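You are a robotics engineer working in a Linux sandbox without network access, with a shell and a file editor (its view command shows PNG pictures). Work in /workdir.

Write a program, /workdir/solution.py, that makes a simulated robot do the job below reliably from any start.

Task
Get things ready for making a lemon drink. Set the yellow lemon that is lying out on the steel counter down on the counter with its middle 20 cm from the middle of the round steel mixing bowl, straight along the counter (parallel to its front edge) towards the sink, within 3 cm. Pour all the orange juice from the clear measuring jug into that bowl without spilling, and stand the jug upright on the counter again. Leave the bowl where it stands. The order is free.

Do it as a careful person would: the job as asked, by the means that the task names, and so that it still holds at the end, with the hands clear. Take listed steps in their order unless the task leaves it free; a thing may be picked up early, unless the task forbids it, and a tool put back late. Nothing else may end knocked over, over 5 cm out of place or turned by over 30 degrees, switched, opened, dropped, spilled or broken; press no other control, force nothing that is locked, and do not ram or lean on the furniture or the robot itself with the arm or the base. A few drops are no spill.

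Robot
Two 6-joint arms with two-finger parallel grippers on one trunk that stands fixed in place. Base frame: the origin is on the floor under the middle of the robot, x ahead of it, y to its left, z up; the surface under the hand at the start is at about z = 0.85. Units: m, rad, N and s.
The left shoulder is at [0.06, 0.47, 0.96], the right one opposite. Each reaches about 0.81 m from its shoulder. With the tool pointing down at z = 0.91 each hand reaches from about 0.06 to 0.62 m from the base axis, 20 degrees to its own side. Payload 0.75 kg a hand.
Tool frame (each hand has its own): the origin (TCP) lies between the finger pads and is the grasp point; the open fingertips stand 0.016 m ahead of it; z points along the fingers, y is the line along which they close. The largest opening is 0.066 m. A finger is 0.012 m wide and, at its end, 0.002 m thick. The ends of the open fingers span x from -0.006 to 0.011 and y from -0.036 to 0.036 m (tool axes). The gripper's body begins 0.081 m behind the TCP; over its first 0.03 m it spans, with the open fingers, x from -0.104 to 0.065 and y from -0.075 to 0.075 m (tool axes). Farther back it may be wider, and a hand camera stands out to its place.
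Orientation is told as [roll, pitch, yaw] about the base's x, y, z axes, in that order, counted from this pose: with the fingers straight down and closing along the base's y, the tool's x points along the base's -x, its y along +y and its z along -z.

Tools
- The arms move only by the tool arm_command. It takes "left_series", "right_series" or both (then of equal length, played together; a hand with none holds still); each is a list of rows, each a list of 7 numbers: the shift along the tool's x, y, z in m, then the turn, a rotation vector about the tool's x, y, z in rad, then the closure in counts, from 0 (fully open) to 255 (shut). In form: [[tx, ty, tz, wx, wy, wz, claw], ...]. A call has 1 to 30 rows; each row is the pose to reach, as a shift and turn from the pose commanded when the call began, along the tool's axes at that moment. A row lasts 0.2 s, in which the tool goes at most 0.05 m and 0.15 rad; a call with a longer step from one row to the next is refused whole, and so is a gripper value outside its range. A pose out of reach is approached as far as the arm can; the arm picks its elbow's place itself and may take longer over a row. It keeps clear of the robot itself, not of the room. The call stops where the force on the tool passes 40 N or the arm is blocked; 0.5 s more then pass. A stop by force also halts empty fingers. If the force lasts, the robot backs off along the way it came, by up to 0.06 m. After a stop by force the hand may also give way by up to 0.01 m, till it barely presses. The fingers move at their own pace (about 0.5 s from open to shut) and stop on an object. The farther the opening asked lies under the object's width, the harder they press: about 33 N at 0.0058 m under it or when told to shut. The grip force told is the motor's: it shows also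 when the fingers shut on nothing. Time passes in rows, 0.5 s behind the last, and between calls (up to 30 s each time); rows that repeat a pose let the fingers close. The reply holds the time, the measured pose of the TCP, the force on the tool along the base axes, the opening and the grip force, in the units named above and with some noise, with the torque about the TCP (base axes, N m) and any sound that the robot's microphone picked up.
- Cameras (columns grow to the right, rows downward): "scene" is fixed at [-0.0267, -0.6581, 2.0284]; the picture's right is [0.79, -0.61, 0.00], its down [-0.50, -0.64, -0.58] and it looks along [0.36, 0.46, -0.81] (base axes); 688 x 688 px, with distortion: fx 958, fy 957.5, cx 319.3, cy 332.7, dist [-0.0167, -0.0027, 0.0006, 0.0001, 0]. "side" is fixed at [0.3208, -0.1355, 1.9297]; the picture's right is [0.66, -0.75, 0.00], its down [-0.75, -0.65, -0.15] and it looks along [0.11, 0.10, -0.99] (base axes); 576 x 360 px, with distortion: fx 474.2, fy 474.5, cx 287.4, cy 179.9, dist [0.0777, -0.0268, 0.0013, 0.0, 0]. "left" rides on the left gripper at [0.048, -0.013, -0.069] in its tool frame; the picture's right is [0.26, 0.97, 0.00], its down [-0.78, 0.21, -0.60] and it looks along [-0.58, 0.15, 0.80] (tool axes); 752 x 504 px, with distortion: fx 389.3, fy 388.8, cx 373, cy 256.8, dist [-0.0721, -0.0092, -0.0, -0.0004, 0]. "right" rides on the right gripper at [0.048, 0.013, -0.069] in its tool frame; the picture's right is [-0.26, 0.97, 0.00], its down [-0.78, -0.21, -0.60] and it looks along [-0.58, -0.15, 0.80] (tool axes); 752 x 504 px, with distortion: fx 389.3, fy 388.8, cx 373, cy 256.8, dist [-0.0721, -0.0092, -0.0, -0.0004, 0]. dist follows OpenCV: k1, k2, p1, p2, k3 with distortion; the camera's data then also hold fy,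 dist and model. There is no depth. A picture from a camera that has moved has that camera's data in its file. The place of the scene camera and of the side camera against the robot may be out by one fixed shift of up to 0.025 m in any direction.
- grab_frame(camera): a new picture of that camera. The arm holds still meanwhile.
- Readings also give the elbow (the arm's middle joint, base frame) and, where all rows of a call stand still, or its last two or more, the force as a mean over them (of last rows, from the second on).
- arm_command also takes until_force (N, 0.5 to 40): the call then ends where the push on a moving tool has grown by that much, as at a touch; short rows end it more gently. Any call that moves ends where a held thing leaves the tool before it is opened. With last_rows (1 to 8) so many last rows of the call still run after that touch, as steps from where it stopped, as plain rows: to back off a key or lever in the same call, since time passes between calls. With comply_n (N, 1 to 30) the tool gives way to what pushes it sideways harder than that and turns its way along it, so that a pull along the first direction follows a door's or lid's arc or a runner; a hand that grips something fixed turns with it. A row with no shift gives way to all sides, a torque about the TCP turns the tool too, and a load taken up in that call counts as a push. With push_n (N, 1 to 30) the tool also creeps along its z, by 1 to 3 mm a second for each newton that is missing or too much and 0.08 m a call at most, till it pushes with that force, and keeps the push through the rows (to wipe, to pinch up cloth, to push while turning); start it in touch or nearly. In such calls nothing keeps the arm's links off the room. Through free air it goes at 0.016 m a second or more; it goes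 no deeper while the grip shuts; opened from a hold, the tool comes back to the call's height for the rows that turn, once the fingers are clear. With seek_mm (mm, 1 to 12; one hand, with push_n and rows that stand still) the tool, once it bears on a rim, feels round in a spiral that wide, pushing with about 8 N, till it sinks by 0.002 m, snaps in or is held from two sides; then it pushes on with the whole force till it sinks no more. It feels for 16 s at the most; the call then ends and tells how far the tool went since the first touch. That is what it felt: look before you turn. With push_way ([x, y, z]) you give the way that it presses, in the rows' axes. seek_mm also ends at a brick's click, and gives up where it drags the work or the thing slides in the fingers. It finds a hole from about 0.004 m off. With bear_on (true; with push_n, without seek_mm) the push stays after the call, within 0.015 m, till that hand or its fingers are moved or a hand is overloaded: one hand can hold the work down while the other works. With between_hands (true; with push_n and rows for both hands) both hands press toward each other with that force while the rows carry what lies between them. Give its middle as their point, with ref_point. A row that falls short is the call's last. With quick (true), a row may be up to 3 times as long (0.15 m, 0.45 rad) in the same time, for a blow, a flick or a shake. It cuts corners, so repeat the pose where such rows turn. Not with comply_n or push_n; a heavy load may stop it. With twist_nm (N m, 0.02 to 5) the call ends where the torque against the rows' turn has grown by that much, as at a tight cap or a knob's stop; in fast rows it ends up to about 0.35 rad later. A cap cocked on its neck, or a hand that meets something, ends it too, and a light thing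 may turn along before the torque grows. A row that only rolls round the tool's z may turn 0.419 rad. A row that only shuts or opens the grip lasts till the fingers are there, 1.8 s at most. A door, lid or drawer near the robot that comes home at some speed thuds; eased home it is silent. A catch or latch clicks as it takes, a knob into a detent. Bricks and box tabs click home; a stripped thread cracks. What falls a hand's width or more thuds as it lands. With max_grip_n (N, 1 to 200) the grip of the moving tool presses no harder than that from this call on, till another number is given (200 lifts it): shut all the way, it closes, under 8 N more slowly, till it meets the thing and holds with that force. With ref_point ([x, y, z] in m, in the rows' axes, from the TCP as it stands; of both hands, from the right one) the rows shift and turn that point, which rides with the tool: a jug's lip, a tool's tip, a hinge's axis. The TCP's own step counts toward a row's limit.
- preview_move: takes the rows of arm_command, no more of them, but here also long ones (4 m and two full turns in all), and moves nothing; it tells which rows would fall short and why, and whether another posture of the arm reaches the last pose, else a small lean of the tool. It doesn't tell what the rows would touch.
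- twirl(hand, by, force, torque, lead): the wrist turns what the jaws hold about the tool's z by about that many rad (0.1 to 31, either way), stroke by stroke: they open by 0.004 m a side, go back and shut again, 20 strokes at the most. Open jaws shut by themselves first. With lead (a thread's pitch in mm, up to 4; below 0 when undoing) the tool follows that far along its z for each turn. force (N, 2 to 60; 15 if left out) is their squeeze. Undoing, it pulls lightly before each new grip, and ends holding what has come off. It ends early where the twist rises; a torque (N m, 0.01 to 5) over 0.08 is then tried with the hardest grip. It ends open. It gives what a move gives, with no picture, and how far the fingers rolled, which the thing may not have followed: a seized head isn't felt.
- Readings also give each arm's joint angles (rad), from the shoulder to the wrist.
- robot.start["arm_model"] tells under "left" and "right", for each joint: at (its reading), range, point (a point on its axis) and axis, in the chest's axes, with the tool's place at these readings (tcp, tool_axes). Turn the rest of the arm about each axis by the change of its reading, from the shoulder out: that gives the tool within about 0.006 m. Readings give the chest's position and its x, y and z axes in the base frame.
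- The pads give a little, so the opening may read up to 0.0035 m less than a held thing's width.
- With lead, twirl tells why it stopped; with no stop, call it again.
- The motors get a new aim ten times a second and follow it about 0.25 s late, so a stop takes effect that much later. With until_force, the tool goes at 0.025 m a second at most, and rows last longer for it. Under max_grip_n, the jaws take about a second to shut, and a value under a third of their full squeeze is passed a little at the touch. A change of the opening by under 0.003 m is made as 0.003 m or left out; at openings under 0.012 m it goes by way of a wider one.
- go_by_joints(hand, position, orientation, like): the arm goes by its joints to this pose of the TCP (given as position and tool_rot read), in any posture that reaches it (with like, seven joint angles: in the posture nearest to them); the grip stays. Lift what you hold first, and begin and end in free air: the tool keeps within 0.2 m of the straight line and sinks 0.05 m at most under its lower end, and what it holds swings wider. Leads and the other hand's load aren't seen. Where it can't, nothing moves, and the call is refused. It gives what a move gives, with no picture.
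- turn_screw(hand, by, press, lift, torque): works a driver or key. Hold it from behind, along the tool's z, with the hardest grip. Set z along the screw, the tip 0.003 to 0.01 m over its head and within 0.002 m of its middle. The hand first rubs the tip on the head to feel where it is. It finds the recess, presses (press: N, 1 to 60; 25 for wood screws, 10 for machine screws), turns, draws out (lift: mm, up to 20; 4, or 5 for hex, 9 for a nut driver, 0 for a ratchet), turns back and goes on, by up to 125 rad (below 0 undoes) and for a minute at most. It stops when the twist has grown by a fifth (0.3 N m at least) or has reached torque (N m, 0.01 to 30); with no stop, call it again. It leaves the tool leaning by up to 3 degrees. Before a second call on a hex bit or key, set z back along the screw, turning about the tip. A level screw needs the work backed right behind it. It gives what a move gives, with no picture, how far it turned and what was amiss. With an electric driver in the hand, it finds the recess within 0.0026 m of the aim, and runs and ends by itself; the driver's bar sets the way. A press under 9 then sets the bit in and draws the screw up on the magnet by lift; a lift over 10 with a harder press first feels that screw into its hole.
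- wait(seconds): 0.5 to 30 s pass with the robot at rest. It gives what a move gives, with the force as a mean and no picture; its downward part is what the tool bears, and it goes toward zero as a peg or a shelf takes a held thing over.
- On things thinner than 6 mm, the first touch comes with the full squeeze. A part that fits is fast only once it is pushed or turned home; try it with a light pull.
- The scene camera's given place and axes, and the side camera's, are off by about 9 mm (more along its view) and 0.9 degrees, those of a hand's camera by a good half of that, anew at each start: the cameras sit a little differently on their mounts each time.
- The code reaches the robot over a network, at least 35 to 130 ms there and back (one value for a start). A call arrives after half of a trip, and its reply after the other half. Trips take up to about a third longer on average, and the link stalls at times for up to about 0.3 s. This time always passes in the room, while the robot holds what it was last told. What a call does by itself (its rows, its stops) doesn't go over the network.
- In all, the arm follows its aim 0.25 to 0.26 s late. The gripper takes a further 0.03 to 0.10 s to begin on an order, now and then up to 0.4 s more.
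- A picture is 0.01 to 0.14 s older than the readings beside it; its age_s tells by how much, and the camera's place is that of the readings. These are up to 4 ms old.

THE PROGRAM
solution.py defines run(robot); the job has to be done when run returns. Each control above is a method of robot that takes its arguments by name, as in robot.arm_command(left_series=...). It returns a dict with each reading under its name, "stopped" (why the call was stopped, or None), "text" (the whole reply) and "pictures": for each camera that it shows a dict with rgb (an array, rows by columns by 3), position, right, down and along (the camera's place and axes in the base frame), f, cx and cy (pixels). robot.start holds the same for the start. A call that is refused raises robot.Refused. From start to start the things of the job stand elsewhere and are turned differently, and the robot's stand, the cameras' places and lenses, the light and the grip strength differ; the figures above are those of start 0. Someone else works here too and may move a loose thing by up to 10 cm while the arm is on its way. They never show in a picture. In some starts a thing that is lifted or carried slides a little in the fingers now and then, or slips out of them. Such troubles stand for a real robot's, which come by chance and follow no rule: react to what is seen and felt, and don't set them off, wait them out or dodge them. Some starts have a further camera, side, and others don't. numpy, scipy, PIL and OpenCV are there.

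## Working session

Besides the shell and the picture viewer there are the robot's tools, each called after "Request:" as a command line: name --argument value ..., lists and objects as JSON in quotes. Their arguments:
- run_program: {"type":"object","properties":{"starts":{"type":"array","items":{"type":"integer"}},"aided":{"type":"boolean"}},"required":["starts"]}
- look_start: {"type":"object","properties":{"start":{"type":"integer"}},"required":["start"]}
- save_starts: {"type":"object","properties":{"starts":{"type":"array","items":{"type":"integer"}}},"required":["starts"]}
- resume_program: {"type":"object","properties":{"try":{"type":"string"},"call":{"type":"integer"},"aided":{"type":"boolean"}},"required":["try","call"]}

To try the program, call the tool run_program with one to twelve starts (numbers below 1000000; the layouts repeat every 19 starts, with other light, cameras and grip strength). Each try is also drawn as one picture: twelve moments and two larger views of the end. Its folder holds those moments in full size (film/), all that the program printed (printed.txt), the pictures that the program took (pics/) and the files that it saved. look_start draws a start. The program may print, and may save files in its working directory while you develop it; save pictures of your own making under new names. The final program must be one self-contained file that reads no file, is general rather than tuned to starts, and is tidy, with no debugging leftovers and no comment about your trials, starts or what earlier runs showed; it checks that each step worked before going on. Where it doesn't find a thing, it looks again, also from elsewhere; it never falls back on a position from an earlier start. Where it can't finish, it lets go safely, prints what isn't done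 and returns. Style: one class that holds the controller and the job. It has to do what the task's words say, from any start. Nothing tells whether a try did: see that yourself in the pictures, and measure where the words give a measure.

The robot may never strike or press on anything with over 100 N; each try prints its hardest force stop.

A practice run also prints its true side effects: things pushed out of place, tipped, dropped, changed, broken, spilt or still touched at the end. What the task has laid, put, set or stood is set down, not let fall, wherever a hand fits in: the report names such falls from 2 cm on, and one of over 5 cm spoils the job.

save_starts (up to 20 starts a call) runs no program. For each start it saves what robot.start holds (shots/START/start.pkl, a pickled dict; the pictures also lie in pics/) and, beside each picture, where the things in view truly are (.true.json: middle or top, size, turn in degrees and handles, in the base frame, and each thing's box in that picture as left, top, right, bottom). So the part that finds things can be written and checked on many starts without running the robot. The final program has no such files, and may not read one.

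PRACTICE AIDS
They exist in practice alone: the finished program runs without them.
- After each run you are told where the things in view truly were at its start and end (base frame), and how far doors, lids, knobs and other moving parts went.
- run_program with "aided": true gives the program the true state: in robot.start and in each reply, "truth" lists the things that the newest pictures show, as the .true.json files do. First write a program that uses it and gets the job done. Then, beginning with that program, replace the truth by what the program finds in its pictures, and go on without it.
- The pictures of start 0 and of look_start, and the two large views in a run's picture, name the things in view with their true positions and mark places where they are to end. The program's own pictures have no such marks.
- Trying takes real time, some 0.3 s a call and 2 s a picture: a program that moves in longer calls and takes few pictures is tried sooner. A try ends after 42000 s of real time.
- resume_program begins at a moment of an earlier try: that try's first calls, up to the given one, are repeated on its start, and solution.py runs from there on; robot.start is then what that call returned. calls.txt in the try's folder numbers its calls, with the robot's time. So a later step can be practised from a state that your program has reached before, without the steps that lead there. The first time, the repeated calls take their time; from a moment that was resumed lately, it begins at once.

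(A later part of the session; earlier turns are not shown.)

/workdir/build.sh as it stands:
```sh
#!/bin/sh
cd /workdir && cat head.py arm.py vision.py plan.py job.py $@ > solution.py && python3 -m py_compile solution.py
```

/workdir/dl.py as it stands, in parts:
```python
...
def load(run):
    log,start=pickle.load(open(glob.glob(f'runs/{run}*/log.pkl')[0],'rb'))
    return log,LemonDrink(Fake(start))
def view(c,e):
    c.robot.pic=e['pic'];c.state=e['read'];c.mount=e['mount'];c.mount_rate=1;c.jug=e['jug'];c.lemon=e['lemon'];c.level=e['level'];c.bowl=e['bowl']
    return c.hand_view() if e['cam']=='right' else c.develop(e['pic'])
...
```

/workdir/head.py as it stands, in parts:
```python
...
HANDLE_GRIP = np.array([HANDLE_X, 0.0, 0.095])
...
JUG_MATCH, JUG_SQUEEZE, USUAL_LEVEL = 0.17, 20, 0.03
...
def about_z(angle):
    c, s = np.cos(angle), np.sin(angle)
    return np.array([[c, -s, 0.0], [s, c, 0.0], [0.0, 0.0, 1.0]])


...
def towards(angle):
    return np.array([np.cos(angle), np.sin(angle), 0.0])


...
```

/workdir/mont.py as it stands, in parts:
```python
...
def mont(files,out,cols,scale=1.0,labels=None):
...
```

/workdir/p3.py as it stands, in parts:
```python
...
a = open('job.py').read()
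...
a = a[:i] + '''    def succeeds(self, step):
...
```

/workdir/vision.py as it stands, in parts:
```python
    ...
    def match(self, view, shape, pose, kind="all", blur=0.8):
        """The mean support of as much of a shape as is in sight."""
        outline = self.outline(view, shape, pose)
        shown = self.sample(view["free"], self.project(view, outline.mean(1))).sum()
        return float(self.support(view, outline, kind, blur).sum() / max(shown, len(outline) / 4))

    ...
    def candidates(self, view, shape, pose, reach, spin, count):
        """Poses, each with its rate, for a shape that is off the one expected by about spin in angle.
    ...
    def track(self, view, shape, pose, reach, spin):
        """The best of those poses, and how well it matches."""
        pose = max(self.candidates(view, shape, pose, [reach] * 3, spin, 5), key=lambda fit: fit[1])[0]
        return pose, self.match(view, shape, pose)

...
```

View /workdir/v/ih.png

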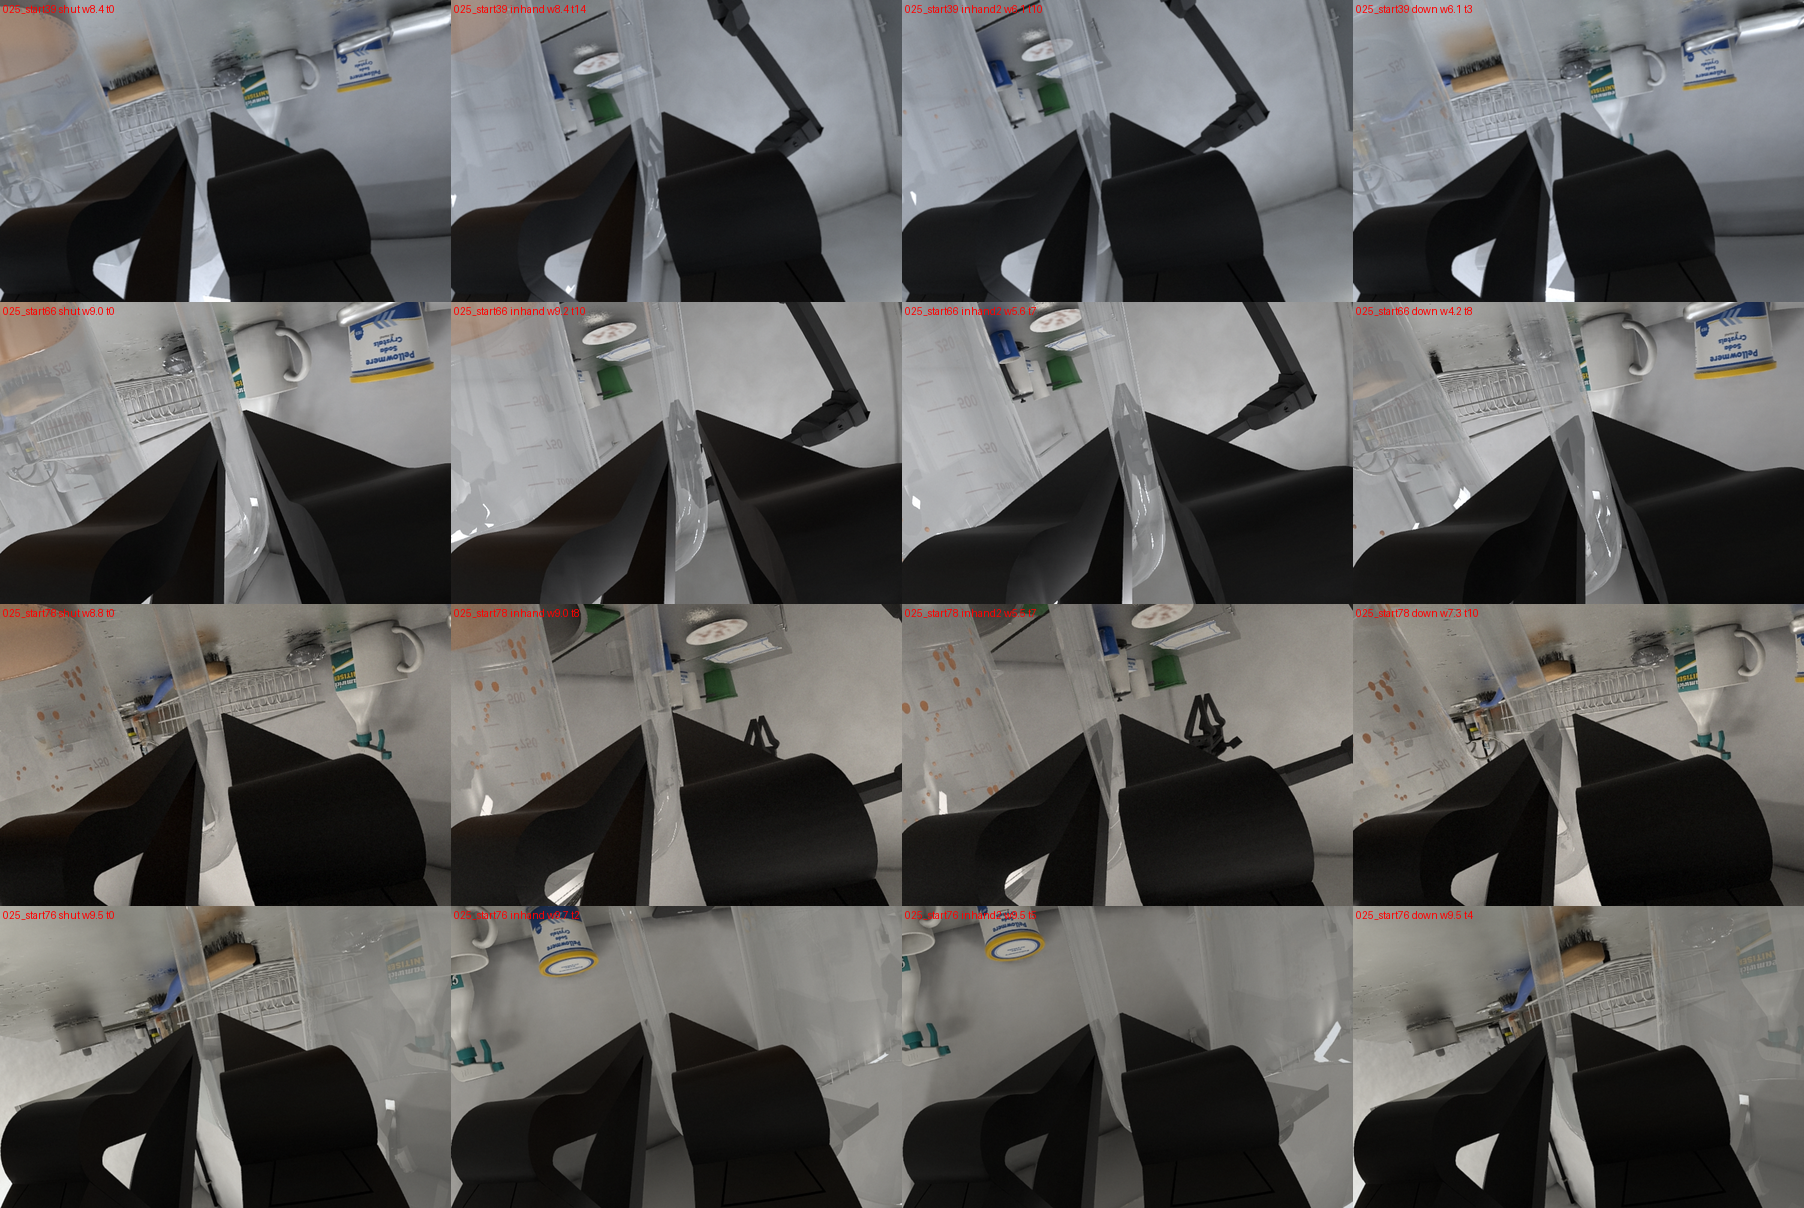

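```bash
cd /workdir && cat t25.py; python3 t25.py 025 2>&1 | tail -70; python3 - <<'E'
import pickle
log,_=pickle.load(open('/workdir/runs/025_start66/log.pkl','rb'))
for e in log:
    if e['tag'] in('shut','down'): print(e['tag'],e['truth']['printed measuring jug'],e['read']['right_position'],e['read']['right_tool_rot'])
E
```

```text
from dl import *
import os
for run in sorted(glob.glob(f'runs/{sys.argv[1]}*')):
    if not os.path.exists(run+'/log.pkl'): continue
    log,c=load(run[5:])
    shuts=[i for i,e in enumerate(log) if e['tag']=='shut' and .005<e['read']['right_gripper_width']<.02]
    if not shuts: continue
    i0=shuts[-1];rel=None;out=[]
    for i in range(i0,len(log)):
        e=log[i]
        if e['tag']=='free': break
        if e['cam']!='right': continue
        v=view(c,e);left,_,right=np.linalg.svd(v['axes'].T@c.camera_axes);A=left@right;P=v['tool']
        if rel is None: pose=log[i-2]['fit'][1]
        else: pose=(P+A@rel[0],A@rel[1]);c.level=0
        pose=max(c.candidates(v,c.filled_jug_shape,pose,[.012,.02,.016],.06,8),key=lambda f:f[1])[0]
        rel=(A.T@(pose[0]-P),A.T@pose[1])
        if e['tag']=='shut': r0=rel[1]
        out.append(f"{e['tag']} w{e['read']['right_gripper_width']*1000:.1f} r{c.match(v,c.filled_jug_shape,pose):.2f} tcp-in-jug {np.round(1000*(-rel[1].T@rel[0]-[HANDLE_X,0,0])).astype(int).tolist()} rot {np.degrees(turn_of(rel[1]@r0.T)).round().astype(int).tolist()}")
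    print(run[5:],'F',log[i0]['read']['right_grasp_force'],' | '.join(out),flush=True)
025_start39 F 19.9 shut w8.4 r0.35 tcp-in-jug [0, 1, 94] rot [0, 0, 0] | inhand w8.4 r0.34 tcp-in-jug [1, 0, 101] rot [2, -4, 7] | inhand2 w6.1 r0.35 tcp-in-jug [1, -2, 98] rot [1, 4, 4] | down w6.1 r0.30 tcp-in-jug [1, -2, 97] rot [1, 3, 1]
025_start62 F 18.0 shut w9.0 r0.35 tcp-in-jug [0, 11, 86] rot [0, 0, 0] | inhand w9.5 r0.34 tcp-in-jug [-1, 25, 93] rot [1, 0, 6] | inhand2 w8.3 r0.38 tcp-in-jug [0, 16, 88] rot [4, -6, 4] | down w6.0 r0.29 tcp-in-jug [2, 9, 82] rot [3, 2, 1]
025_start66 F 18.7 shut w9.0 r0.32 tcp-in-jug [1, 2, 94] rot [0, 0, 0] | inhand w9.2 r0.28 tcp-in-jug [0, 9, 95] rot [0, 2, 6] | inhand2 w5.6 r0.28 tcp-in-jug [3, 9, 88] rot [4, 8, 8] | down w4.2 r0.19 tcp-in-jug [4, 3, 79] rot [10, 7, 7]
025_start67 F 20.7 shut w9.6 r0.30 tcp-in-jug [-1, -3, 96] rot [0, 0, 0] | inhand w9.8 r0.19 tcp-in-jug [-5, -4, 87] rot [0, -6, -2] | inhand2 w9.4 r0.34 tcp-in-jug [-3, -10, 95] rot [0, -2, -3] | down w9.4 r0.29 tcp-in-jug [-2, -6, 96] rot [-4, -1, 0]
025_start75 F 20.0 shut w9.5 r0.39 tcp-in-jug [-1, 6, 93] rot [0, 0, 0] | inhand w10.0 r0.38 tcp-in-jug [-1, 9, 101] rot [2, -7, 5] | inhand2 w9.4 r0.36 tcp-in-jug [-2, 20, 98] rot [7, -3, 5] | down w10.2 r0.33 tcp-in-jug [0, 15, 106] rot [6, -5, -2]
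025_start76 F 17.8 shut w9.5 r0.25 tcp-in-jug [1, 0, 93] rot [0, 0, 0] | inhand w9.7 r0.32 tcp-in-jug [-2, -10, 98] rot [-1, -5, -4] | inhand2 w9.5 r0.26 tcp-in-jug [-2, -9, 97] rot [-7, 1, -5] | down w9.5 r0.29 tcp-in-jug [-1, -3, 100] rot [-10, 0, -1]
025_start77 F 19.9 shut w9.7 r0.36 tcp-in-jug [0, 5, 90] rot [0, 0, 0] | inhand w9.7 r0.35 tcp-in-jug [1, 13, 88] rot [-1, -3, 7] | inhand2 w9.0 r0.36 tcp-in-jug [-1, 12, 91] rot [7, -3, 4] | down w9.4 r0.42 tcp-in-jug [-3, 8, 93] rot [10, -1, 2]
025_start78 F 22.0 shut w8.8 r0.29 tcp-in-jug [2, 3, 90] rot [0, 0, 0] | inhand w9.0 r0.28 tcp-in-jug [2, 11, 79] rot [8, -9, 7] | inhand2 w5.5 r0.18 tcp-in-jug [3, 8, 86] rot [10, -12, -3] | down w7.3 r0.19 tcp-in-jug [0, 15, 89] rot [19, -8, -3]
025_start79 F 19.8 shut w9.7 r0.27 tcp-in-jug [-1, -5, 96] rot [0, 0, 0] | inhand w10.4 r0.29 tcp-in-jug [-3, -16, 100] rot [2, -1, -4] | inhand2 w9.4 r0.36 tcp-in-jug [-9, -23, 89] rot [-5, 6, -2] | down w9.5 r0.26 tcp-in-jug [-10, -24, 87] rot [-8, 7, 1]
025_start80 F 18.5 shut w9.1 r0.37 tcp-in-jug [-1, -4, 102] rot [0, 0, 0] | inhand w8.8 r0.29 tcp-in-jug [3, 4, 102] rot [0, -1, 7] | inhand2 w8.6 r0.29 tcp-in-jug [3, 2, 90] rot [1, -5, 6] | down w8.6 r0.29 tcp-in-jug [-1, -4, 94] rot [3, -7, -1]
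025_start81 F 19.3 shut w9.0 r0.34 tcp-in-jug [1, 4, 91] rot [0, 0, 0] | inhand w9.3 r0.36 tcp-in-jug [0, 17, 91] rot [2, -2, 8] | inhand2 w8.1 r0.39 tcp-in-jug [1, 11, 92] rot [3, -5, 5] | down w8.4 r0.32 tcp-in-jug [0, 11, 89] rot [5, -4, 1]
025_start82 F 21.0 shut w9.6 r0.35 tcp-in-jug [0, 10, 91] rot [0, 0, 0] | inhand w9.8 r0.37 tcp-in-jug [1, 20, 95] rot [-2, -12, 1] | inhand2 w9.1 r0.29 tcp-in-jug [-1, 29, 90] rot [4, -10, -2] | down w9.1 r0.25 tcp-in-jug [-5, 21, 90] rot [14, -10, 4]
shut {'name': 'printed measuring jug', 'centre': [0.553, -0.201, 0.923], 'size': [0.173, 0.12, 0.145], 'yaw': 60.0, 'tilt': 0, 'foot_top_z': [0.85, 0.995], 'handles': [[0.593, -0.131, 0.93]]} [0.5911, -0.1225, 0.9525] [-0.052, -1.262, -0.428]
down {'name': 'printed measuring jug', 'centre': [0.537, -0.19, 0.928], 'size': [0.173, 0.12, 0.145], 'yaw': 63.0, 'tilt': 8, 'foot_top_z': [0.847, 1.01], 'handles': [[0.575, -0.119, 0.934]]} [0.5896, -0.1186, 0.9585] [-0.199, -1.285, -0.265]
shut {'name': 'printed measuring jug', 'centre': [0.544, -0.197, 0.922], 'size': [0.173, 0.12, 0.145], 'yaw': 57.0, 'tilt': 0, 'foot_top_z': [0.85, 0.995], 'handles': [[0.587, -0.13, 0.93]]} [0.4307, -0.0186, 0.8768] [-0.003, -0.616, 1.0]
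down {'name': 'printed measuring jug', 'centre': [0.544, -0.197, 0.922], 'size': [0.173, 0.12, 0.145], 'yaw': 57.0, 'tilt': 0, 'foot_top_z': [0.85, 0.995], 'handles': [[0.587, -0.13, 0.93]]} [0.5326, 0.0154, 0.8759] [-0.007, -0.621, 0.785]
```

```bash
cd /workdir && cat > mv.py <<'E'
import pickle,glob,sys,numpy as np
for d in sorted(glob.glob(f'runs/{sys.argv[1]}*/log.pkl')):
    try: log,start=pickle.load(open(d,'rb'))
    except Exception: continue
    if 'truth' not in start or not log or 'tag' not in log[0]: continue
    last={t['name']:np.array(t['centre']) for t in start['truth']};held=False;out=[]
    for i,e in enumerate(log):
        if e['tag']=='pre': held=True
        for n,t in e.get('truth',{}).items():
            c=np.array(t['centre'])
            if n in last and np.linalg.norm(c-last[n])>.012 and (not held or 'bowl' in n): out.append((i,round(e['read']['clock']),n,np.round(1000*(c-last[n])).astype(int).tolist()))
            last[n]=c
        if e['tag']=='free': held=False
    if out: print(d,out)
E
python3 mv.py 0; grep -l "no longer\|not found\|missed" runs/*/printed.txt | xargs grep "no longer\|not found\|missed" | cut -c1-150
```

```text
runs/009_start5/printed.txt:lay_lemon: the lemon is no longer as it was seen
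runs/009_start5/printed.txt:lay_lemon: the lemon is no longer as it was seen
runs/009_start5/printed.txt:lay_lemon: the lemon is no longer as it was seen
runs/009_start5/printed.txt:lay_lemon: the lemon is no longer as it was seen
runs/009_start5/printed.txt:lay_lemon: the lemon is no longer as it was seen
runs/009_start5/printed.txt:lay_lemon: the lemon is no longer as it was seen
runs/009_start5/printed.txt:lay_lemon: the lemon is no longer as it was seen
runs/009_start5/printed.txt:lay_lemon: the lemon is no longer as it was seen
runs/011_start33/printed.txt:pour_juice: the jug was not found standing upright
runs/011_start33/printed.txt:lay_lemon: the lemon is no longer as it was seen
runs/011_start33/printed.txt:pour_juice: the jug was not found standing upright
runs/011_start33/printed.txt:lay_lemon: the lemon is no longer as it was seen
runs/011_start33/printed.txt:pour_juice: the jug was not found standing upright
runs/011_start33/printed.txt:lay_lemon: the lemon is no longer as it was seen
runs/011_start33/printed.txt:pour_juice: the jug was not found standing upright
runs/011_start33/printed.txt:lay_lemon: the lemon is no longer as it was seen
runs/011_start33/printed.txt:pour_juice: the jug was not found standing upright
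runs/011_start33/printed.txt:lay_lemon: the lemon is no longer as it was seen
runs/011_start33/printed.txt:pour_juice: the jug was not found standing upright
runs/011_start33/printed.txt:lay_lemon: the lemon is no longer as it was seen
runs/011_start33/printed.txt:pour_juice: the jug was not found standing upright
runs/011_start33/printed.txt:lay_lemon: the lemon is no longer as it was seen
runs/015_start39/printed.txt:pour_juice: the jug was not found standing upright
runs/015_start39/printed.txt:pour_juice: the jug was not found standing upright
runs/015_start39/printed.txt:pour_juice: the jug was not found standing upright
runs/015_start39/printed.txt:pour_juice: the jug was not found standing upright
runs/015_start39/printed.txt:pour_juice: the jug was not found standing upright
runs/015_start39/printed.txt:pour_juice: the jug was not found standing upright
runs/015_start39/printed.txt:pour_juice: the jug was not found standing uprightTraceback (most recent call last):
  File "/workdir/mv.py", line 6, in <module>
    last={t['name']:np.array(t['centre']) for t in start['truth']};held=False;out=[]
                             ~^^^^^^^^^^
KeyError: 'centre'
```

```bash
cd /workdir && sed -i "s/for t in start\['truth'\]}/for t in start['truth'] if 'centre' in t}/; s/            c=np.array(t\['centre'\])/            if 'centre' not in t: continue\n            c=np.array(t['centre'])/" mv.py && python3 mv.py 0
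```

```text
runs/009_start5/log.pkl [(6, 43, 'printed measuring jug', [-108, 281, 137]), (8, 50, 'printed measuring jug', [30, 121, 57]), (9, 54, 'printed measuring jug', [13, 9, -10]), (10, 58, 'printed measuring jug', [10, -7, -16]), (11, 62, 'printed measuring jug', [18, -7, -1]), (12, 66, 'printed measuring jug', [26, -10, 25]), (13, 77, 'printed measuring jug', [-44, 22, -61]), (14, 80, 'printed measuring jug', [-55, -131, 35]), (16, 94, 'printed measuring jug', [114, -278, -165])]
runs/010_start5/log.pkl [(6, 48, 'printed measuring jug', [-108, 272, 169]), (8, 52, 'printed measuring jug', [8, 65, -4]), (9, 55, 'printed measuring jug', [29, 65, 13]), (16, 72, 'printed measuring jug', [13, -2, 13]), (17, 74, 'printed measuring jug', [12, -5, 9]), (18, 77, 'printed measuring jug', [13, -6, 11]), (19, 88, 'printed measuring jug', [-29, 14, -9]), (20, 90, 'printed measuring jug', [-22, 8, -18]), (21, 92, 'printed measuring jug', [-14, 6, 13]), (22, 94, 'printed measuring jug', [-15, -14, 15]), (23, 95, 'printed measuring jug', [-36, -124, -12]), (25, 111, 'printed measuring jug', [115, -267, -185]), (31, 164, 'lemon', [163, 19, 4])]
runs/010_start9/log.pkl [(6, 42, 'printed measuring jug', [-234, 271, 160]), (8, 47, 'printed measuring jug', [16, 56, 26]), (9, 50, 'printed measuring jug', [29, 63, -8]), (10, 52, 'printed measuring jug', [9, 10, 5]), (11, 54, 'printed measuring jug', [5, -8, -8]), (14, 61, 'printed measuring jug', [10, -3, -8]), (16, 66, 'printed measuring jug', [12, -6, 15]), (17, 68, 'printed measuring jug', [13, -6, 10]), (18, 70, 'printed measuring jug', [12, -7, 10]), (19, 81, 'printed measuring jug', [-26, 16, -10]), (20, 83, 'printed measuring jug', [-24, 10, -17]), (21, 84, 'printed measuring jug', [-15, 8, 11]), (22, 86, 'printed measuring jug',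 [-17, -14, 15]), (23, 88, 'printed measuring jug', [-44, -119, -13]), (25, 102, 'printed measuring jug', [228, -256, -185]), (31, 142, 'lemon', [108, 28, 0])]
runs/015_start39/log.pkl [(17, 111, 'printed measuring jug', [137, 59, -194])]
```

```bash
cd /workdir && ./build.sh && wc -l solution.py && awk 'length>115 {print FILENAME":"FNR": "length}' solution.py; python3 -m pyflakes solution.py 2>&1 | head; python3 - <<'E'
import re
s=open('/workdir/solution.py').read()
for n in set(re.findall(r'def (\w+)',s))|set(re.findall(r'\b[A-Z][A-Z_]+\b',s)):
    if len(re.findall(r'\b'+n+r'\b',s))<2: print('unused',n)
E
```

```text
1303 solution.py
solution.py:442: 121
solution.py:773: 118
solution.py:906: 122
solution.py:907: 120
solution.py:930: 117
solution.py:1115: 116
python3.13: No module named pyflakes
unused MORPH_OPEN
unused __init__
unused BORDER_CONSTANT
unused run
unused CC_STAT_AREA
unused TURN_Z
unused INTER_LINEAR
```

Request:
run_program --starts '[102,103,104,106,107,108,109,110,111,112]'

```text
start 102: the program ran to its end; ended at 200 s after 99 calls; force stops 0; side effects: none; picture: runs/026_start102/film.png
truly, at the start (base frame, m): lemon middle [0.349, -0.094, 0.878], turned -27.0 degrees; steel counter top top [0.625, -0.38, 0.85], turned -90.0 degrees; printed measuring jug middle [0.412, -0.388, 0.922], turned -56.0 degrees; steel mixing bowl middle [0.481, 0.197, 0.912], turned -90.0 degrees; nail brush middle [0.55, -0.45, 0.867], turned -102.0 degrees; scouring pad middle [0.6, 0.42, 0.855]; dish brush middle [0.56, -0.64, 0.87], turned -86.0 degrees
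truly, at the end (base frame, m): lemon middle [0.482, -0.007, 0.878], turned -101.0 degrees; steel counter top top [0.625, -0.38, 0.85], turned -90.0 degrees; printed measuring jug middle [0.396, -0.393, 0.922], turned -65.0 degrees; steel mixing bowl middle [0.481, 0.197, 0.912], turned -90.0 degrees; scouring pad middle [0.6, 0.42, 0.855]
truly, parts that move: sanitiser bottle trigger turns from 0 (shut) to 20 (open) degrees: -0 at the start, -0 to -0 on the way, -0 at the end; fridge thermostat dial turns from -60 (shut) to 60 (open) degrees: 0 at the start, 0 to 0 on the way, 0 at the end

start 103: the program ran to its end; ended at 187 s after 89 calls; force stops 0; side effects: none; picture: runs/026_start103/film.png
truly, at the start (base frame, m): lemon middle [0.402, -0.146, 0.878], turned 91.0 degrees; steel counter top top [0.625, -0.43, 0.85], turned -90.0 degrees; printed measuring jug middle [0.352, -0.397, 0.922], turned 9.0 degrees; steel mixing bowl middle [0.456, 0.093, 0.912], turned -90.0 degrees; scouring pad middle [0.6, 0.37, 0.855]
truly, at the end (base frame, m): lemon middle [0.459, -0.111, 0.878], turned 45.0 degrees; steel counter top top [0.625, -0.43, 0.85], turned -90.0 degrees; printed measuring jug middle [0.344, -0.405, 0.922], turned 10.0 degrees; steel mixing bowl middle [0.456, 0.093, 0.912], turned -90.0 degrees; scouring pad middle [0.6, 0.37, 0.855]
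truly, parts that move: kitchen scale tare button slides from 0 (shut) to 2 (open) mm: -0 at the start, -0 to -0 on the way, -0 at the end

start 104: the program ran to its end; ended at 196 s after 84 calls; force stops 0; side effects: none; picture: runs/026_start104/film.png
truly, at the start (base frame, m): lemon middle [0.436, -0.022, 0.878], turned -126.0 degrees; steel counter top top [0.675, -0.33, 0.85], turned -90.0 degrees; printed measuring jug middle [0.552, -0.202, 0.922], turned 60.0 degrees; steel mixing bowl middle [0.537, 0.207, 0.912], turned -90.0 degrees; nail brush middle [0.618, -0.4, 0.867], turned -102.0 degrees
truly, at the end (base frame, m): lemon middle [0.539, 0.012, 0.878], turned -136.0 degrees; steel counter top top [0.675, -0.33, 0.85], turned -90.0 degrees; printed measuring jug middle [0.548, -0.199, 0.922], turned 60.0 degrees; steel mixing bowl middle [0.537, 0.207, 0.912], turned -90.0 degrees
truly, parts that move: kitchen scale tare button slides from 0 (shut) to 2 (open) mm: -0 at the start, -0 to -0 on the way, -0 at the end; sanitiser bottle trigger turns from 0 (shut) to 20 (open) degrees: -0 at the start, -0 to -0 on the way, -0 at the end; fridge power switch turns from -9 (shut) to 9 (open) degrees: 9 at the start, 9 to 9 on the way, 9 at the end; fridge thermostat dial turns from -60 (shut) to 60 (open) degrees: 0 at the start, 0 to 0 on the way, 0 at the end; first fridge door turns from 0 (shut) to 105 (open) degrees: 0 at the start, 0 to 0 on the way, 0 at the end

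start 106: the program ran to its end; ended at 199 s after 93 calls; force stops 0; side effects: none; picture: runs/026_start106/film.png
truly, at the start (base frame, m): lemon middle [0.356, -0.099, 0.878], turned 106.0 degrees; steel counter top top [0.625, -0.38, 0.85], turned -90.0 degrees; printed measuring jug middle [0.465, -0.29, 0.922], turned 12.0 degrees; steel mixing bowl middle [0.478, 0.142, 0.912], turned -90.0 degrees; nail brush middle [0.548, -0.45, 0.867], turned -102.0 degrees; scouring pad middle [0.6, 0.42, 0.855]; dish brush middle [0.558, -0.64, 0.87], turned -86.0 degrees
truly, at the end (base frame, m): lemon middle [0.478, -0.062, 0.878], turned 87.0 degrees; steel counter top top [0.625, -0.38, 0.85], turned -90.0 degrees; printed measuring jug middle [0.466, -0.3, 0.922], turned -12.0 degrees; steel mixing bowl middle [0.478, 0.142, 0.912], turned -90.0 degrees; scouring pad middle [0.6, 0.42, 0.855]
truly, parts that move: sanitiser bottle trigger turns from 0 (shut) to 20 (open) degrees: -0 at the start, -0 to -0 on the way, -0 at the end; kitchen scale tare button slides from 0 (shut) to 2 (open) mm: -0 at the start, -0 to -0 on the way, -0 at the end; first fridge door turns from 0 (shut) to 105 (open) degrees: 0 at the start, 0 to 0 on the way, 0 at the end

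start 107: the program ran to its end; ended at 193 s after 87 calls; force stops 0; side effects: none; picture: runs/026_start107/film.png
truly, at the start (base frame, m): lemon middle [0.394, -0.043, 0.878], turned -72.0 degrees; steel counter top top [0.625, -0.33, 0.85], turned -90.0 degrees; printed measuring jug middle [0.39, -0.253, 0.922], turned 74.0 degrees; steel mixing bowl middle [0.459, 0.213, 0.912], turned -90.0 degrees; nail brush middle [0.56, -0.388, 0.867], turned -102.0 degrees; dish brush middle [0.57, -0.578, 0.87], turned -86.0 degrees; scouring pad middle [0.6, 0.47, 0.855]
truly, at the end (base frame, m): lemon middle [0.466, 0.018, 0.878], turned -134.0 degrees; steel counter top top [0.625, -0.33, 0.85], turned -90.0 degrees; printed measuring jug middle [0.391, -0.253, 0.922], turned 74.0 degrees; steel mixing bowl middle [0.459, 0.213, 0.912], turned -90.0 degrees; scouring pad middle [0.6, 0.47, 0.855]
truly, parts that move: kitchen scale tare button slides from 0 (shut) to 2 (open) mm: -0 at the start, -0 to -0 on the way, -0 at the end; fridge thermostat dial turns from -60 (shut) to 60 (open) degrees: 0 at the start, 0 to 0 on the way, 0 at the end

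start 108: the program ran to its end; ended at 259 s after 115 calls; force stops 0; side effects: none; picture: runs/026_start108/film.png
truly, at the start (base frame, m): lemon middle [0.392, -0.129, 0.878], turned -69.0 degrees; steel counter top top [0.625, -0.43, 0.85], turned -90.0 degrees; printed measuring jug middle [0.492, -0.309, 0.922], turned -71.0 degrees; steel mixing bowl middle [0.466, 0.1, 0.912], turned -90.0 degrees; nail brush middle [0.56, -0.5, 0.867], turned -102.0 degrees; scouring pad middle [0.6, 0.37, 0.855]
truly, at the end (base frame, m): lemon middle [0.476, -0.097, 0.878], turned -133.0 degrees; steel counter top top [0.625, -0.43, 0.85], turned -90.0 degrees; printed measuring jug middle [0.469, -0.324, 0.922], turned -42.0 degrees; steel mixing bowl middle [0.466, 0.1, 0.912], turned -90.0 degrees; scouring pad middle [0.6, 0.37, 0.855]
truly, parts that move: sanitiser bottle trigger turns from 0 (shut) to 20 (open) degrees: -0 at the start, -0 to -0 on the way, -0 at the end; kitchen scale tare button slides from 0 (shut) to 2 (open) mm: -0 at the start, -0 to -0 on the way, -0 at the end; fridge power switch turns from -9 (shut) to 9 (open) degrees: 9 at the start, 9 to 9 on the way, 9 at the end; fridge thermostat dial turns from -60 (shut) to 60 (open) degrees: 0 at the start, 0 to 0 on the way, 0 at the end; first fridge door turns from 0 (shut) to 105 (open) degrees: 0 at the start, 0 to 0 on the way, 0 at the end

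start 109: the program ran to its end; ended at 282 s after 126 calls; force stops 0; side effects: none; picture: runs/026_start109/film.png
truly, at the start (base frame, m): lemon middle [0.435, -0.147, 0.878], turned -115.0 degrees; steel counter top top [0.675, -0.43, 0.85], turned -90.0 degrees; printed measuring jug middle [0.422, -0.371, 0.922], turned 122.0 degrees; steel mixing bowl middle [0.506, 0.096, 0.912], turned -90.0 degrees
truly, at the end (base frame, m): lemon middle [0.511, -0.107, 0.878], turned -141.0 degrees; steel counter top top [0.675, -0.43, 0.85], turned -90.0 degrees; printed measuring jug middle [0.424, -0.383, 0.922], turned 137.0 degrees; steel mixing bowl middle [0.506, 0.096, 0.912], turned -90.0 degrees
truly, parts that move: fridge power switch turns from -9 (shut) to 9 (open) degrees: 9 at the start, 9 to 9 on the way, 9 at the end; kitchen scale tare button slides from 0 (shut) to 2 (open) mm: -0 at the start, -0 to -0 on the way, -0 at the end; first fridge door turns from 0 (shut) to 105 (open) degrees: 0 at the start, 0 to 0 on the way, 0 at the end; fridge thermostat dial turns from -60 (shut) to 60 (open) degrees: 0 at the start, 0 to 0 on the way, 0 at the end
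pour_juice: the jug stands awkwardly for the wrist

start 110: the program ran to its end; ended at 205 s after 89 calls; force stops 0; side effects: none; picture: runs/026_start110/film.png
truly, at the start (base frame, m): lemon middle [0.35, -0.047, 0.878], turned -50.0 degrees; steel counter top top [0.675, -0.33, 0.85], turned -90.0 degrees; printed measuring jug middle [0.446, -0.242, 0.922], turned 169.0 degrees; steel mixing bowl middle [0.503, 0.174, 0.912], turned -90.0 degrees; nail brush middle [0.597, -0.4, 0.867], turned -102.0 degrees; dish brush middle [0.607, -0.59, 0.87], turned -86.0 degrees
truly, at the end (base frame, m): lemon middle [0.5, -0.022, 0.878], turned -138.0 degrees; steel counter top top [0.675, -0.33, 0.85], turned -90.0 degrees; printed measuring jug middle [0.451, -0.241, 0.922], turned 171.0 degrees; steel mixing bowl middle [0.503, 0.174, 0.912], turned -90.0 degrees
truly, parts that move: fridge power switch turns from -9 (shut) to 9 (open) degrees: 9 at the start, 9 to 9 on the way, 9 at the end; fridge thermostat dial turns from -60 (shut) to 60 (open) degrees: 0 at the start, 0 to 0 on the way, 0 at the end; first fridge door turns from 0 (shut) to 105 (open) degrees: 0 at the start, 0 to 0 on the way, 0 at the end; kitchen scale tare button slides from 0 (shut) to 2 (open) mm: -0 at the start, -0 to -0 on the way, -0 at the end

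start 111: the program ran to its end; ended at 209 s after 94 calls; force stops 0; side effects: none; picture: runs/026_start111/film.png
truly, at the start (base frame, m): lemon middle [0.439, -0.035, 0.878], turned -61.0 degrees; steel counter top top [0.675, -0.33, 0.85], turned -90.0 degrees; printed measuring jug middle [0.419, -0.177, 0.922], turned 168.0 degrees; steel mixing bowl middle [0.518, 0.207, 0.912], turned -90.0 degrees; nail brush middle [0.626, -0.4, 0.867], turned -102.0 degrees
truly, at the end (base frame, m): lemon middle [0.521, 0.012, 0.878], turned -132.0 degrees; steel counter top top [0.675, -0.33, 0.85], turned -90.0 degrees; printed measuring jug middle [0.446, -0.24, 0.922], turned 169.0 degrees; steel mixing bowl middle [0.518, 0.207, 0.912], turned -90.0 degrees
truly, parts that move: fridge power switch turns from -9 (shut) to 9 (open) degrees: 9 at the start, 9 to 9 on the way, 9 at the end; kitchen scale tare button slides from 0 (shut) to 2 (open) mm: -0 at the start, -0 to -0 on the way, -0 at the end; fridge thermostat dial turns from -60 (shut) to 60 (open) degrees: 0 at the start, 0 to 0 on the way, 0 at the end; first fridge door turns from 0 (shut) to 105 (open) degrees: 0 at the start, 0 to 0 on the way, 0 at the end

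start 112: the program ran to its end; ended at 183 s after 87 calls; force stops 0; side effects: none; picture: runs/026_start112/film.png
truly, at the start (base frame, m): lemon middle [0.389, -0.1, 0.878], turned -90.0 degrees; steel counter top top [0.675, -0.43, 0.85], turned -90.0 degrees; printed measuring jug middle [0.451, -0.426, 0.922], turned -114.0 degrees; steel mixing bowl middle [0.502, 0.101, 0.912], turned -90.0 degrees
truly, at the end (base frame, m): lemon middle [0.503, -0.099, 0.878], turned -105.0 degrees; steel counter top top [0.675, -0.43, 0.85], turned -90.0 degrees; printed measuring jug middle [0.455, -0.422, 0.922], turned -119.0 degrees; steel mixing bowl middle [0.502, 0.101, 0.912], turned -90.0 degrees
truly, parts that move: kitchen scale tare button slides from 0 (shut) to 2 (open) mm: -0 at the start, -0 to -0 on the way, -0 at the end; fridge power switch turns from -9 (shut) to 9 (open) degrees: 9 at the start, 9 to 9 on the way, 9 at the end; fridge thermostat dial turns from -60 (shut) to 60 (open) degrees: 0 at the start, 0 to 0 on the way, 0 at the end; first fridge door turns from 0 (shut) to 105 (open) degrees: 0 at the start, 0 to 0 on the way, 0 at the end
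```

```bash
cd /workdir && cp solution.py bak/solution_026.py && ls runs/026_start102 runs/026_start102/film && ls runs/026_start102/pics | head -50
```

```text
runs/026_start102:
calls.txt
film
film.png
pics
printed.txt
solution.py

runs/026_start102/film:
00_0s.png
01_16s.png
02_29s.png
03_58s.png
04_73s.png
05_93s.png
06_105s.png
07_120s.png
08_146s.png
09_167s.png
10_187s.png
11_200s.png
000_left.json
000_left.png
000_right.json
000_right.png
000_scene.json
000_scene.png
000_side.json
000_side.png
003_right.json
003_right.png
004_scene.json
004_scene.png
005_side.json
005_side.png
008_right.json
008_right.png
011_right.json
011_right.png
016_right.json
016_right.png
020_right.json
020_right.png
023_right.json
023_right.png
034_scene.json
034_scene.png
035_side.json
035_side.png
067_scene.json
067_scene.png
068_side.json
068_side.png
082_right.json
082_right.png
084_scene.json
084_scene.png
085_side.json
085_side.png
087_right.json
087_right.png
092_right.json
092_right.png
099_right.json
099_right.png
121_scene.json
121_scene.png
122_side.json
122_side.png
```

View /workdir/runs/026_start109/film.png

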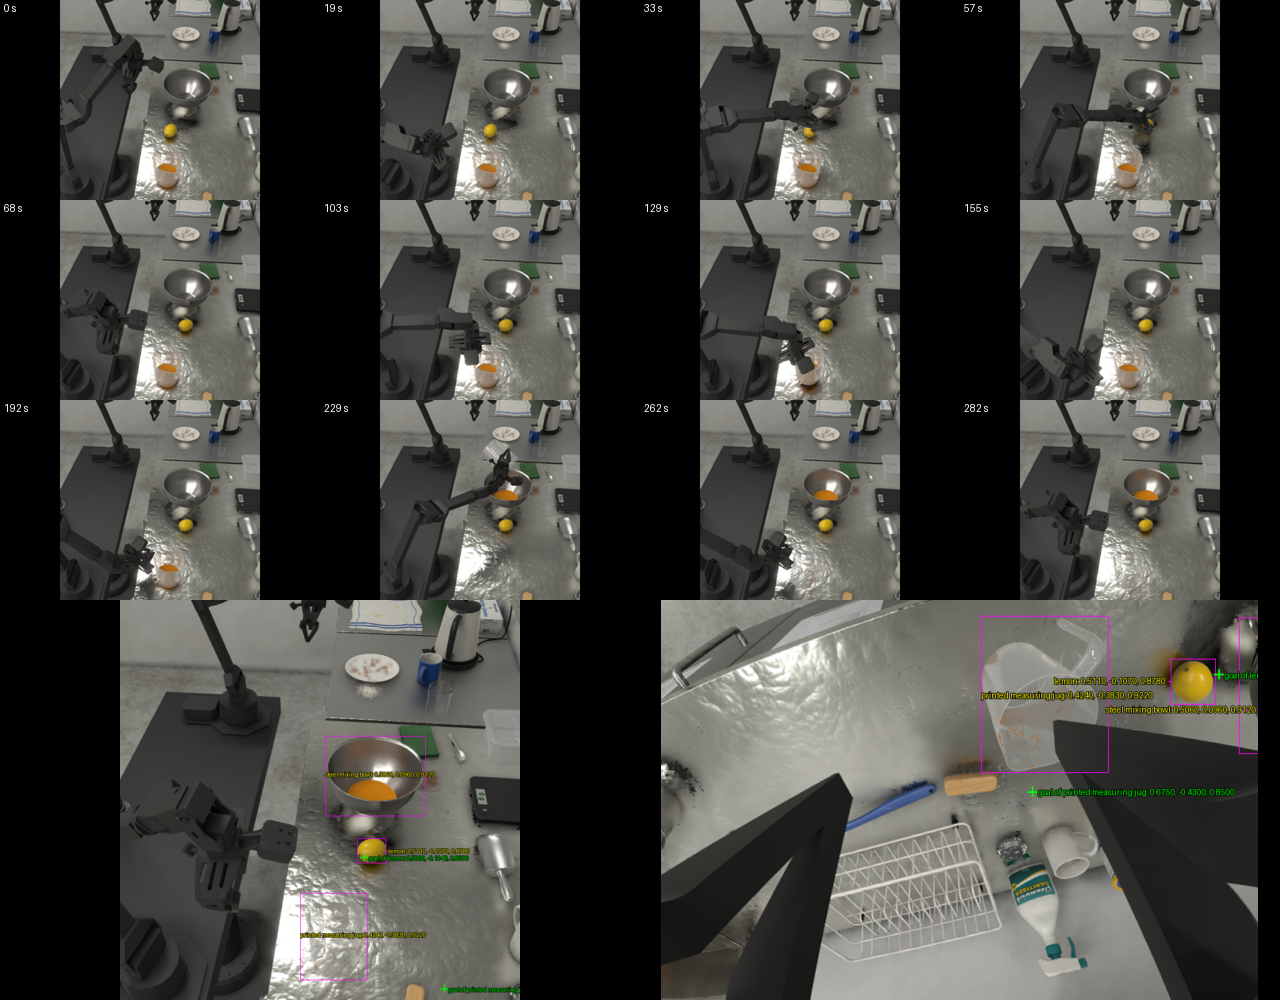

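```bash
cd /workdir && cat mont.py && cat > ends.py <<'E'
import sys,glob,numpy as np
from PIL import Image
from mont import mont
ims=[];labs=[]
for d in sorted(glob.glob(f'runs/{sys.argv[1]}*'),key=lambda d:int(d.split('start')[1])):
    im=Image.open(d+'/film.png').convert('RGB')
    ims.append(np.array(im.crop((120,600,1280,1000))));labs.append(d[5:])
mont(ims,'v/ends.png',2,.75,labs)
E
python3 ends.py 026
```

```text
import sys
from PIL import Image, ImageDraw
def mont(files,out,cols,scale=1.0,labels=None):
    ims=[Image.open(f).convert('RGB') if isinstance(f,str) else Image.fromarray(f) for f in files]
    ims=[i.resize((int(i.width*scale),int(i.height*scale)),Image.LANCZOS) for i in ims]
    w=max(i.width for i in ims);h=max(i.height for i in ims)
    rows=(len(ims)+cols-1)//cols
    M=Image.new('RGB',(w*cols,h*rows))
    for k,i in enumerate(ims):
        M.paste(i,((k%cols)*w,(k//cols)*h))
        ImageDraw.Draw(M).text(((k%cols)*w+3,(k//cols)*h+3),str(labels[k]) if labels else (files[k][-34:] if isinstance(files[k],str) else str(k)),fill=(255,0,0))
    M.save(out)
if __name__=='__main__':
    mont(sys.argv[4:],sys.argv[1],int(sys.argv[2]),float(sys.argv[3]))
```

View /workdir/v/ends.png

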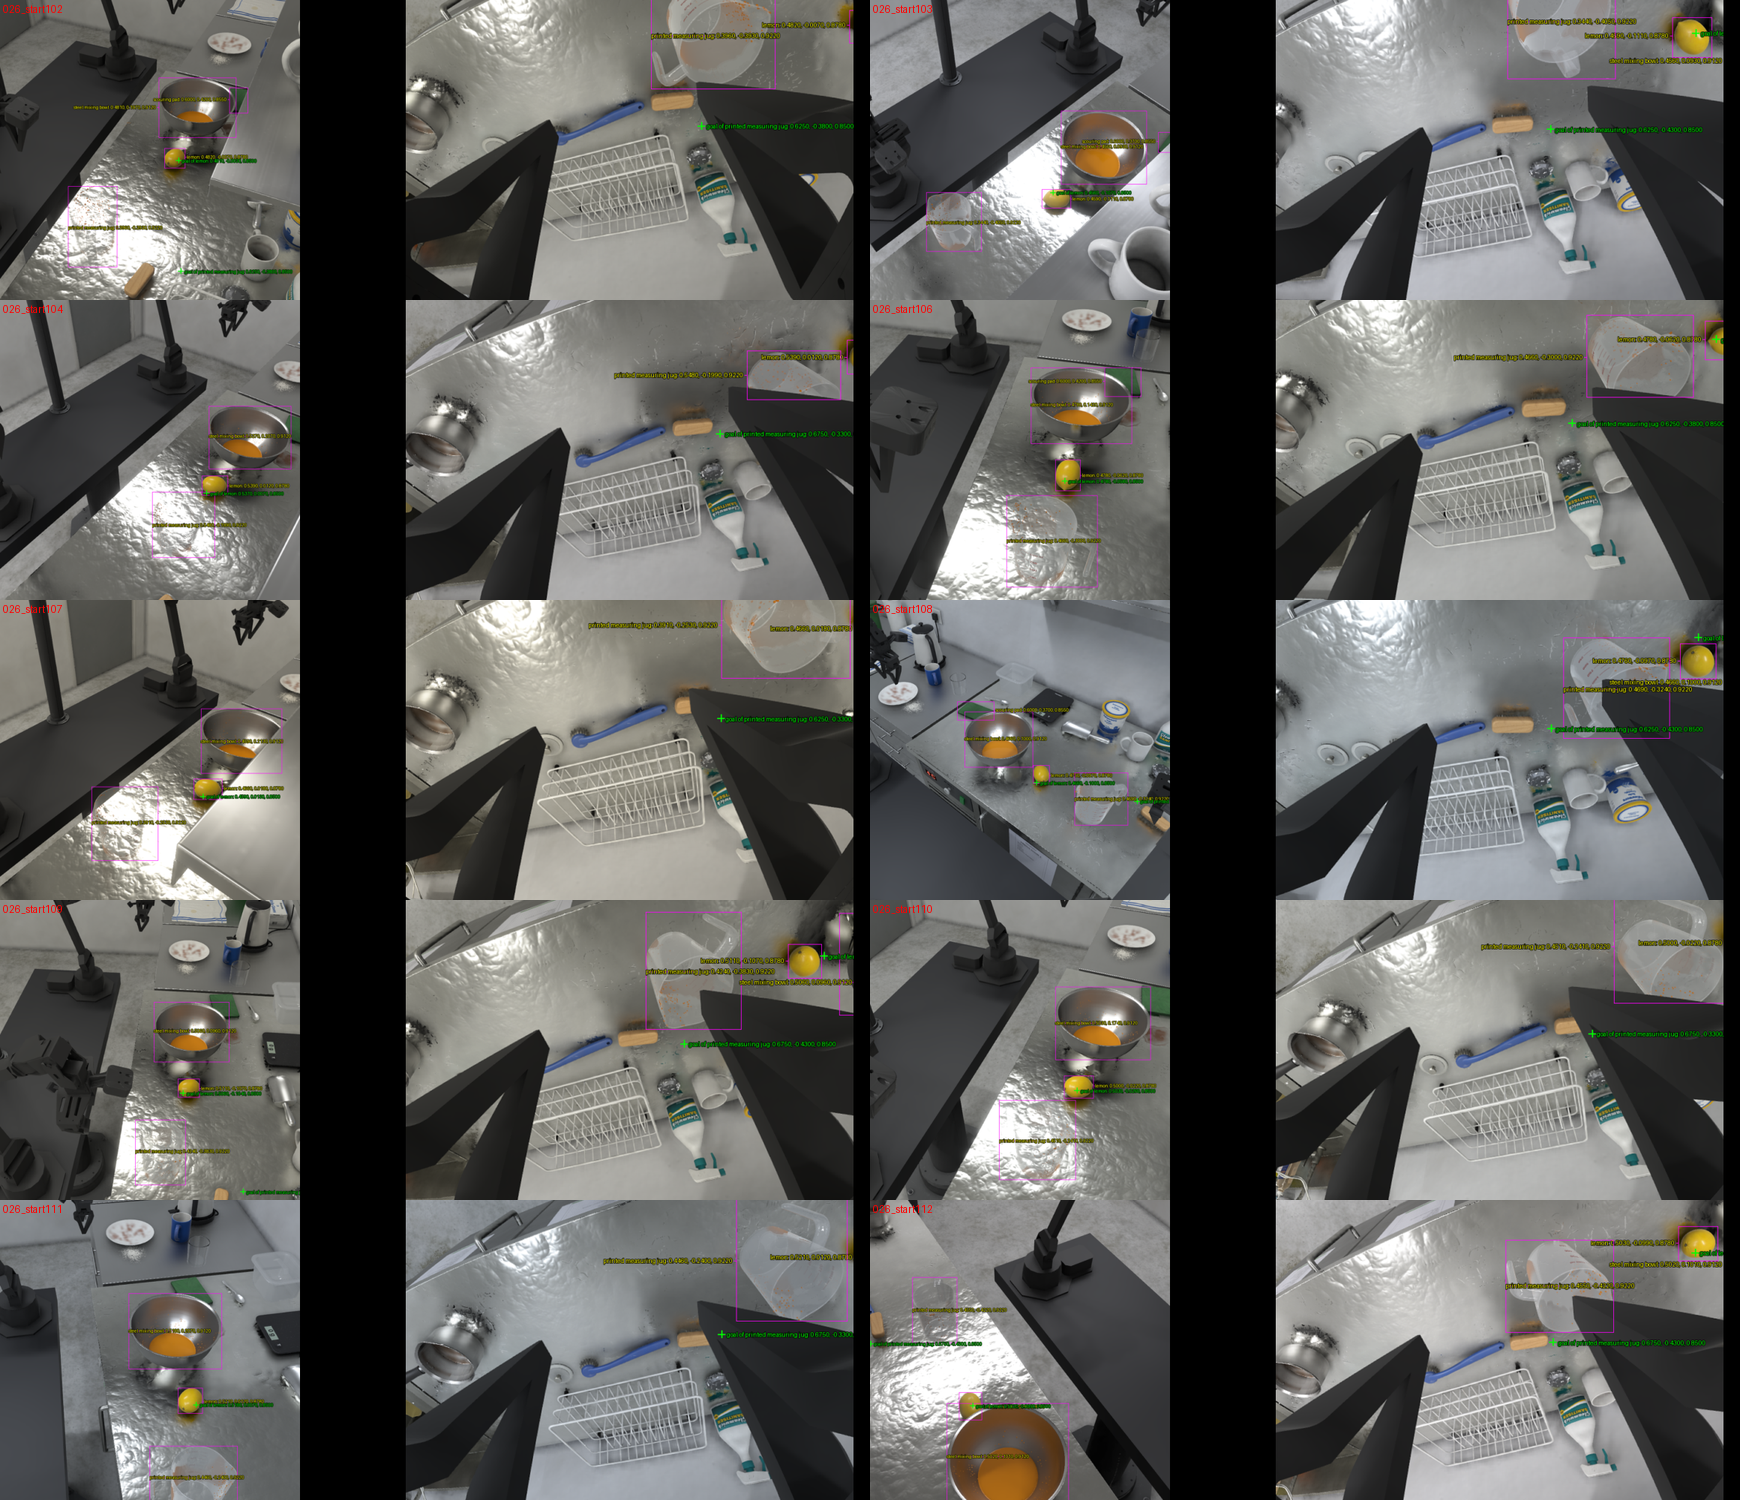

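```bash
cd /workdir
cat > t29.py <<'E'
from dl import *
import os
rng=np.random.default_rng(int(sys.argv[2]))
for run in sorted(glob.glob(f'runs/{sys.argv[1]}*'))[int(sys.argv[2])::2]:
    log,c=load(run[5:])
    for i in (2,3,4):
        e=log[i];v=view(c,e);true=e['fit'][1];out=[]
        t=c.match(v,c.filled_jug_shape,true)
        for d in (.04,.055,.07,.085,.1,.1):
            exp=(true[0]+d*towards(rng.uniform(0,6.28)),true[1]@about_z(rng.normal()*.1))
            try:
                if i==2: p,r=c.track(v,c.filled_jug_shape,exp,.036,.05)
                else: r,p=max(((c.match(v,c.filled_jug_shape,p),p) for p,_ in c.candidates(v,c.filled_jug_shape,exp,[.026,.02,.012],.02,12)),key=lambda a:a[0])
            except RuntimeError: out.append('oos');continue
            err=np.linalg.norm(p[0]+p[1]@HANDLE_GRIP-true[0]-true[1]@HANDLE_GRIP)
            out.append(f"{r:.2f}/{err*1000:.0f}{'!' if r>JUG_MATCH and err>.012 else ''}")
        print(run[5:],i,f'true {t:.2f}',*out,flush=True)
E
(OMP_NUM_THREADS=1 python3 t29.py 025 0 > a.txt &  OMP_NUM_THREADS=1 python3 t29.py 025 1 > b.txt; wait); cat a.txt b.txt
```

```text
Still running in the background as job /tmp/bash_jobs.1000/170e9c633858 (pid 7978).
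```

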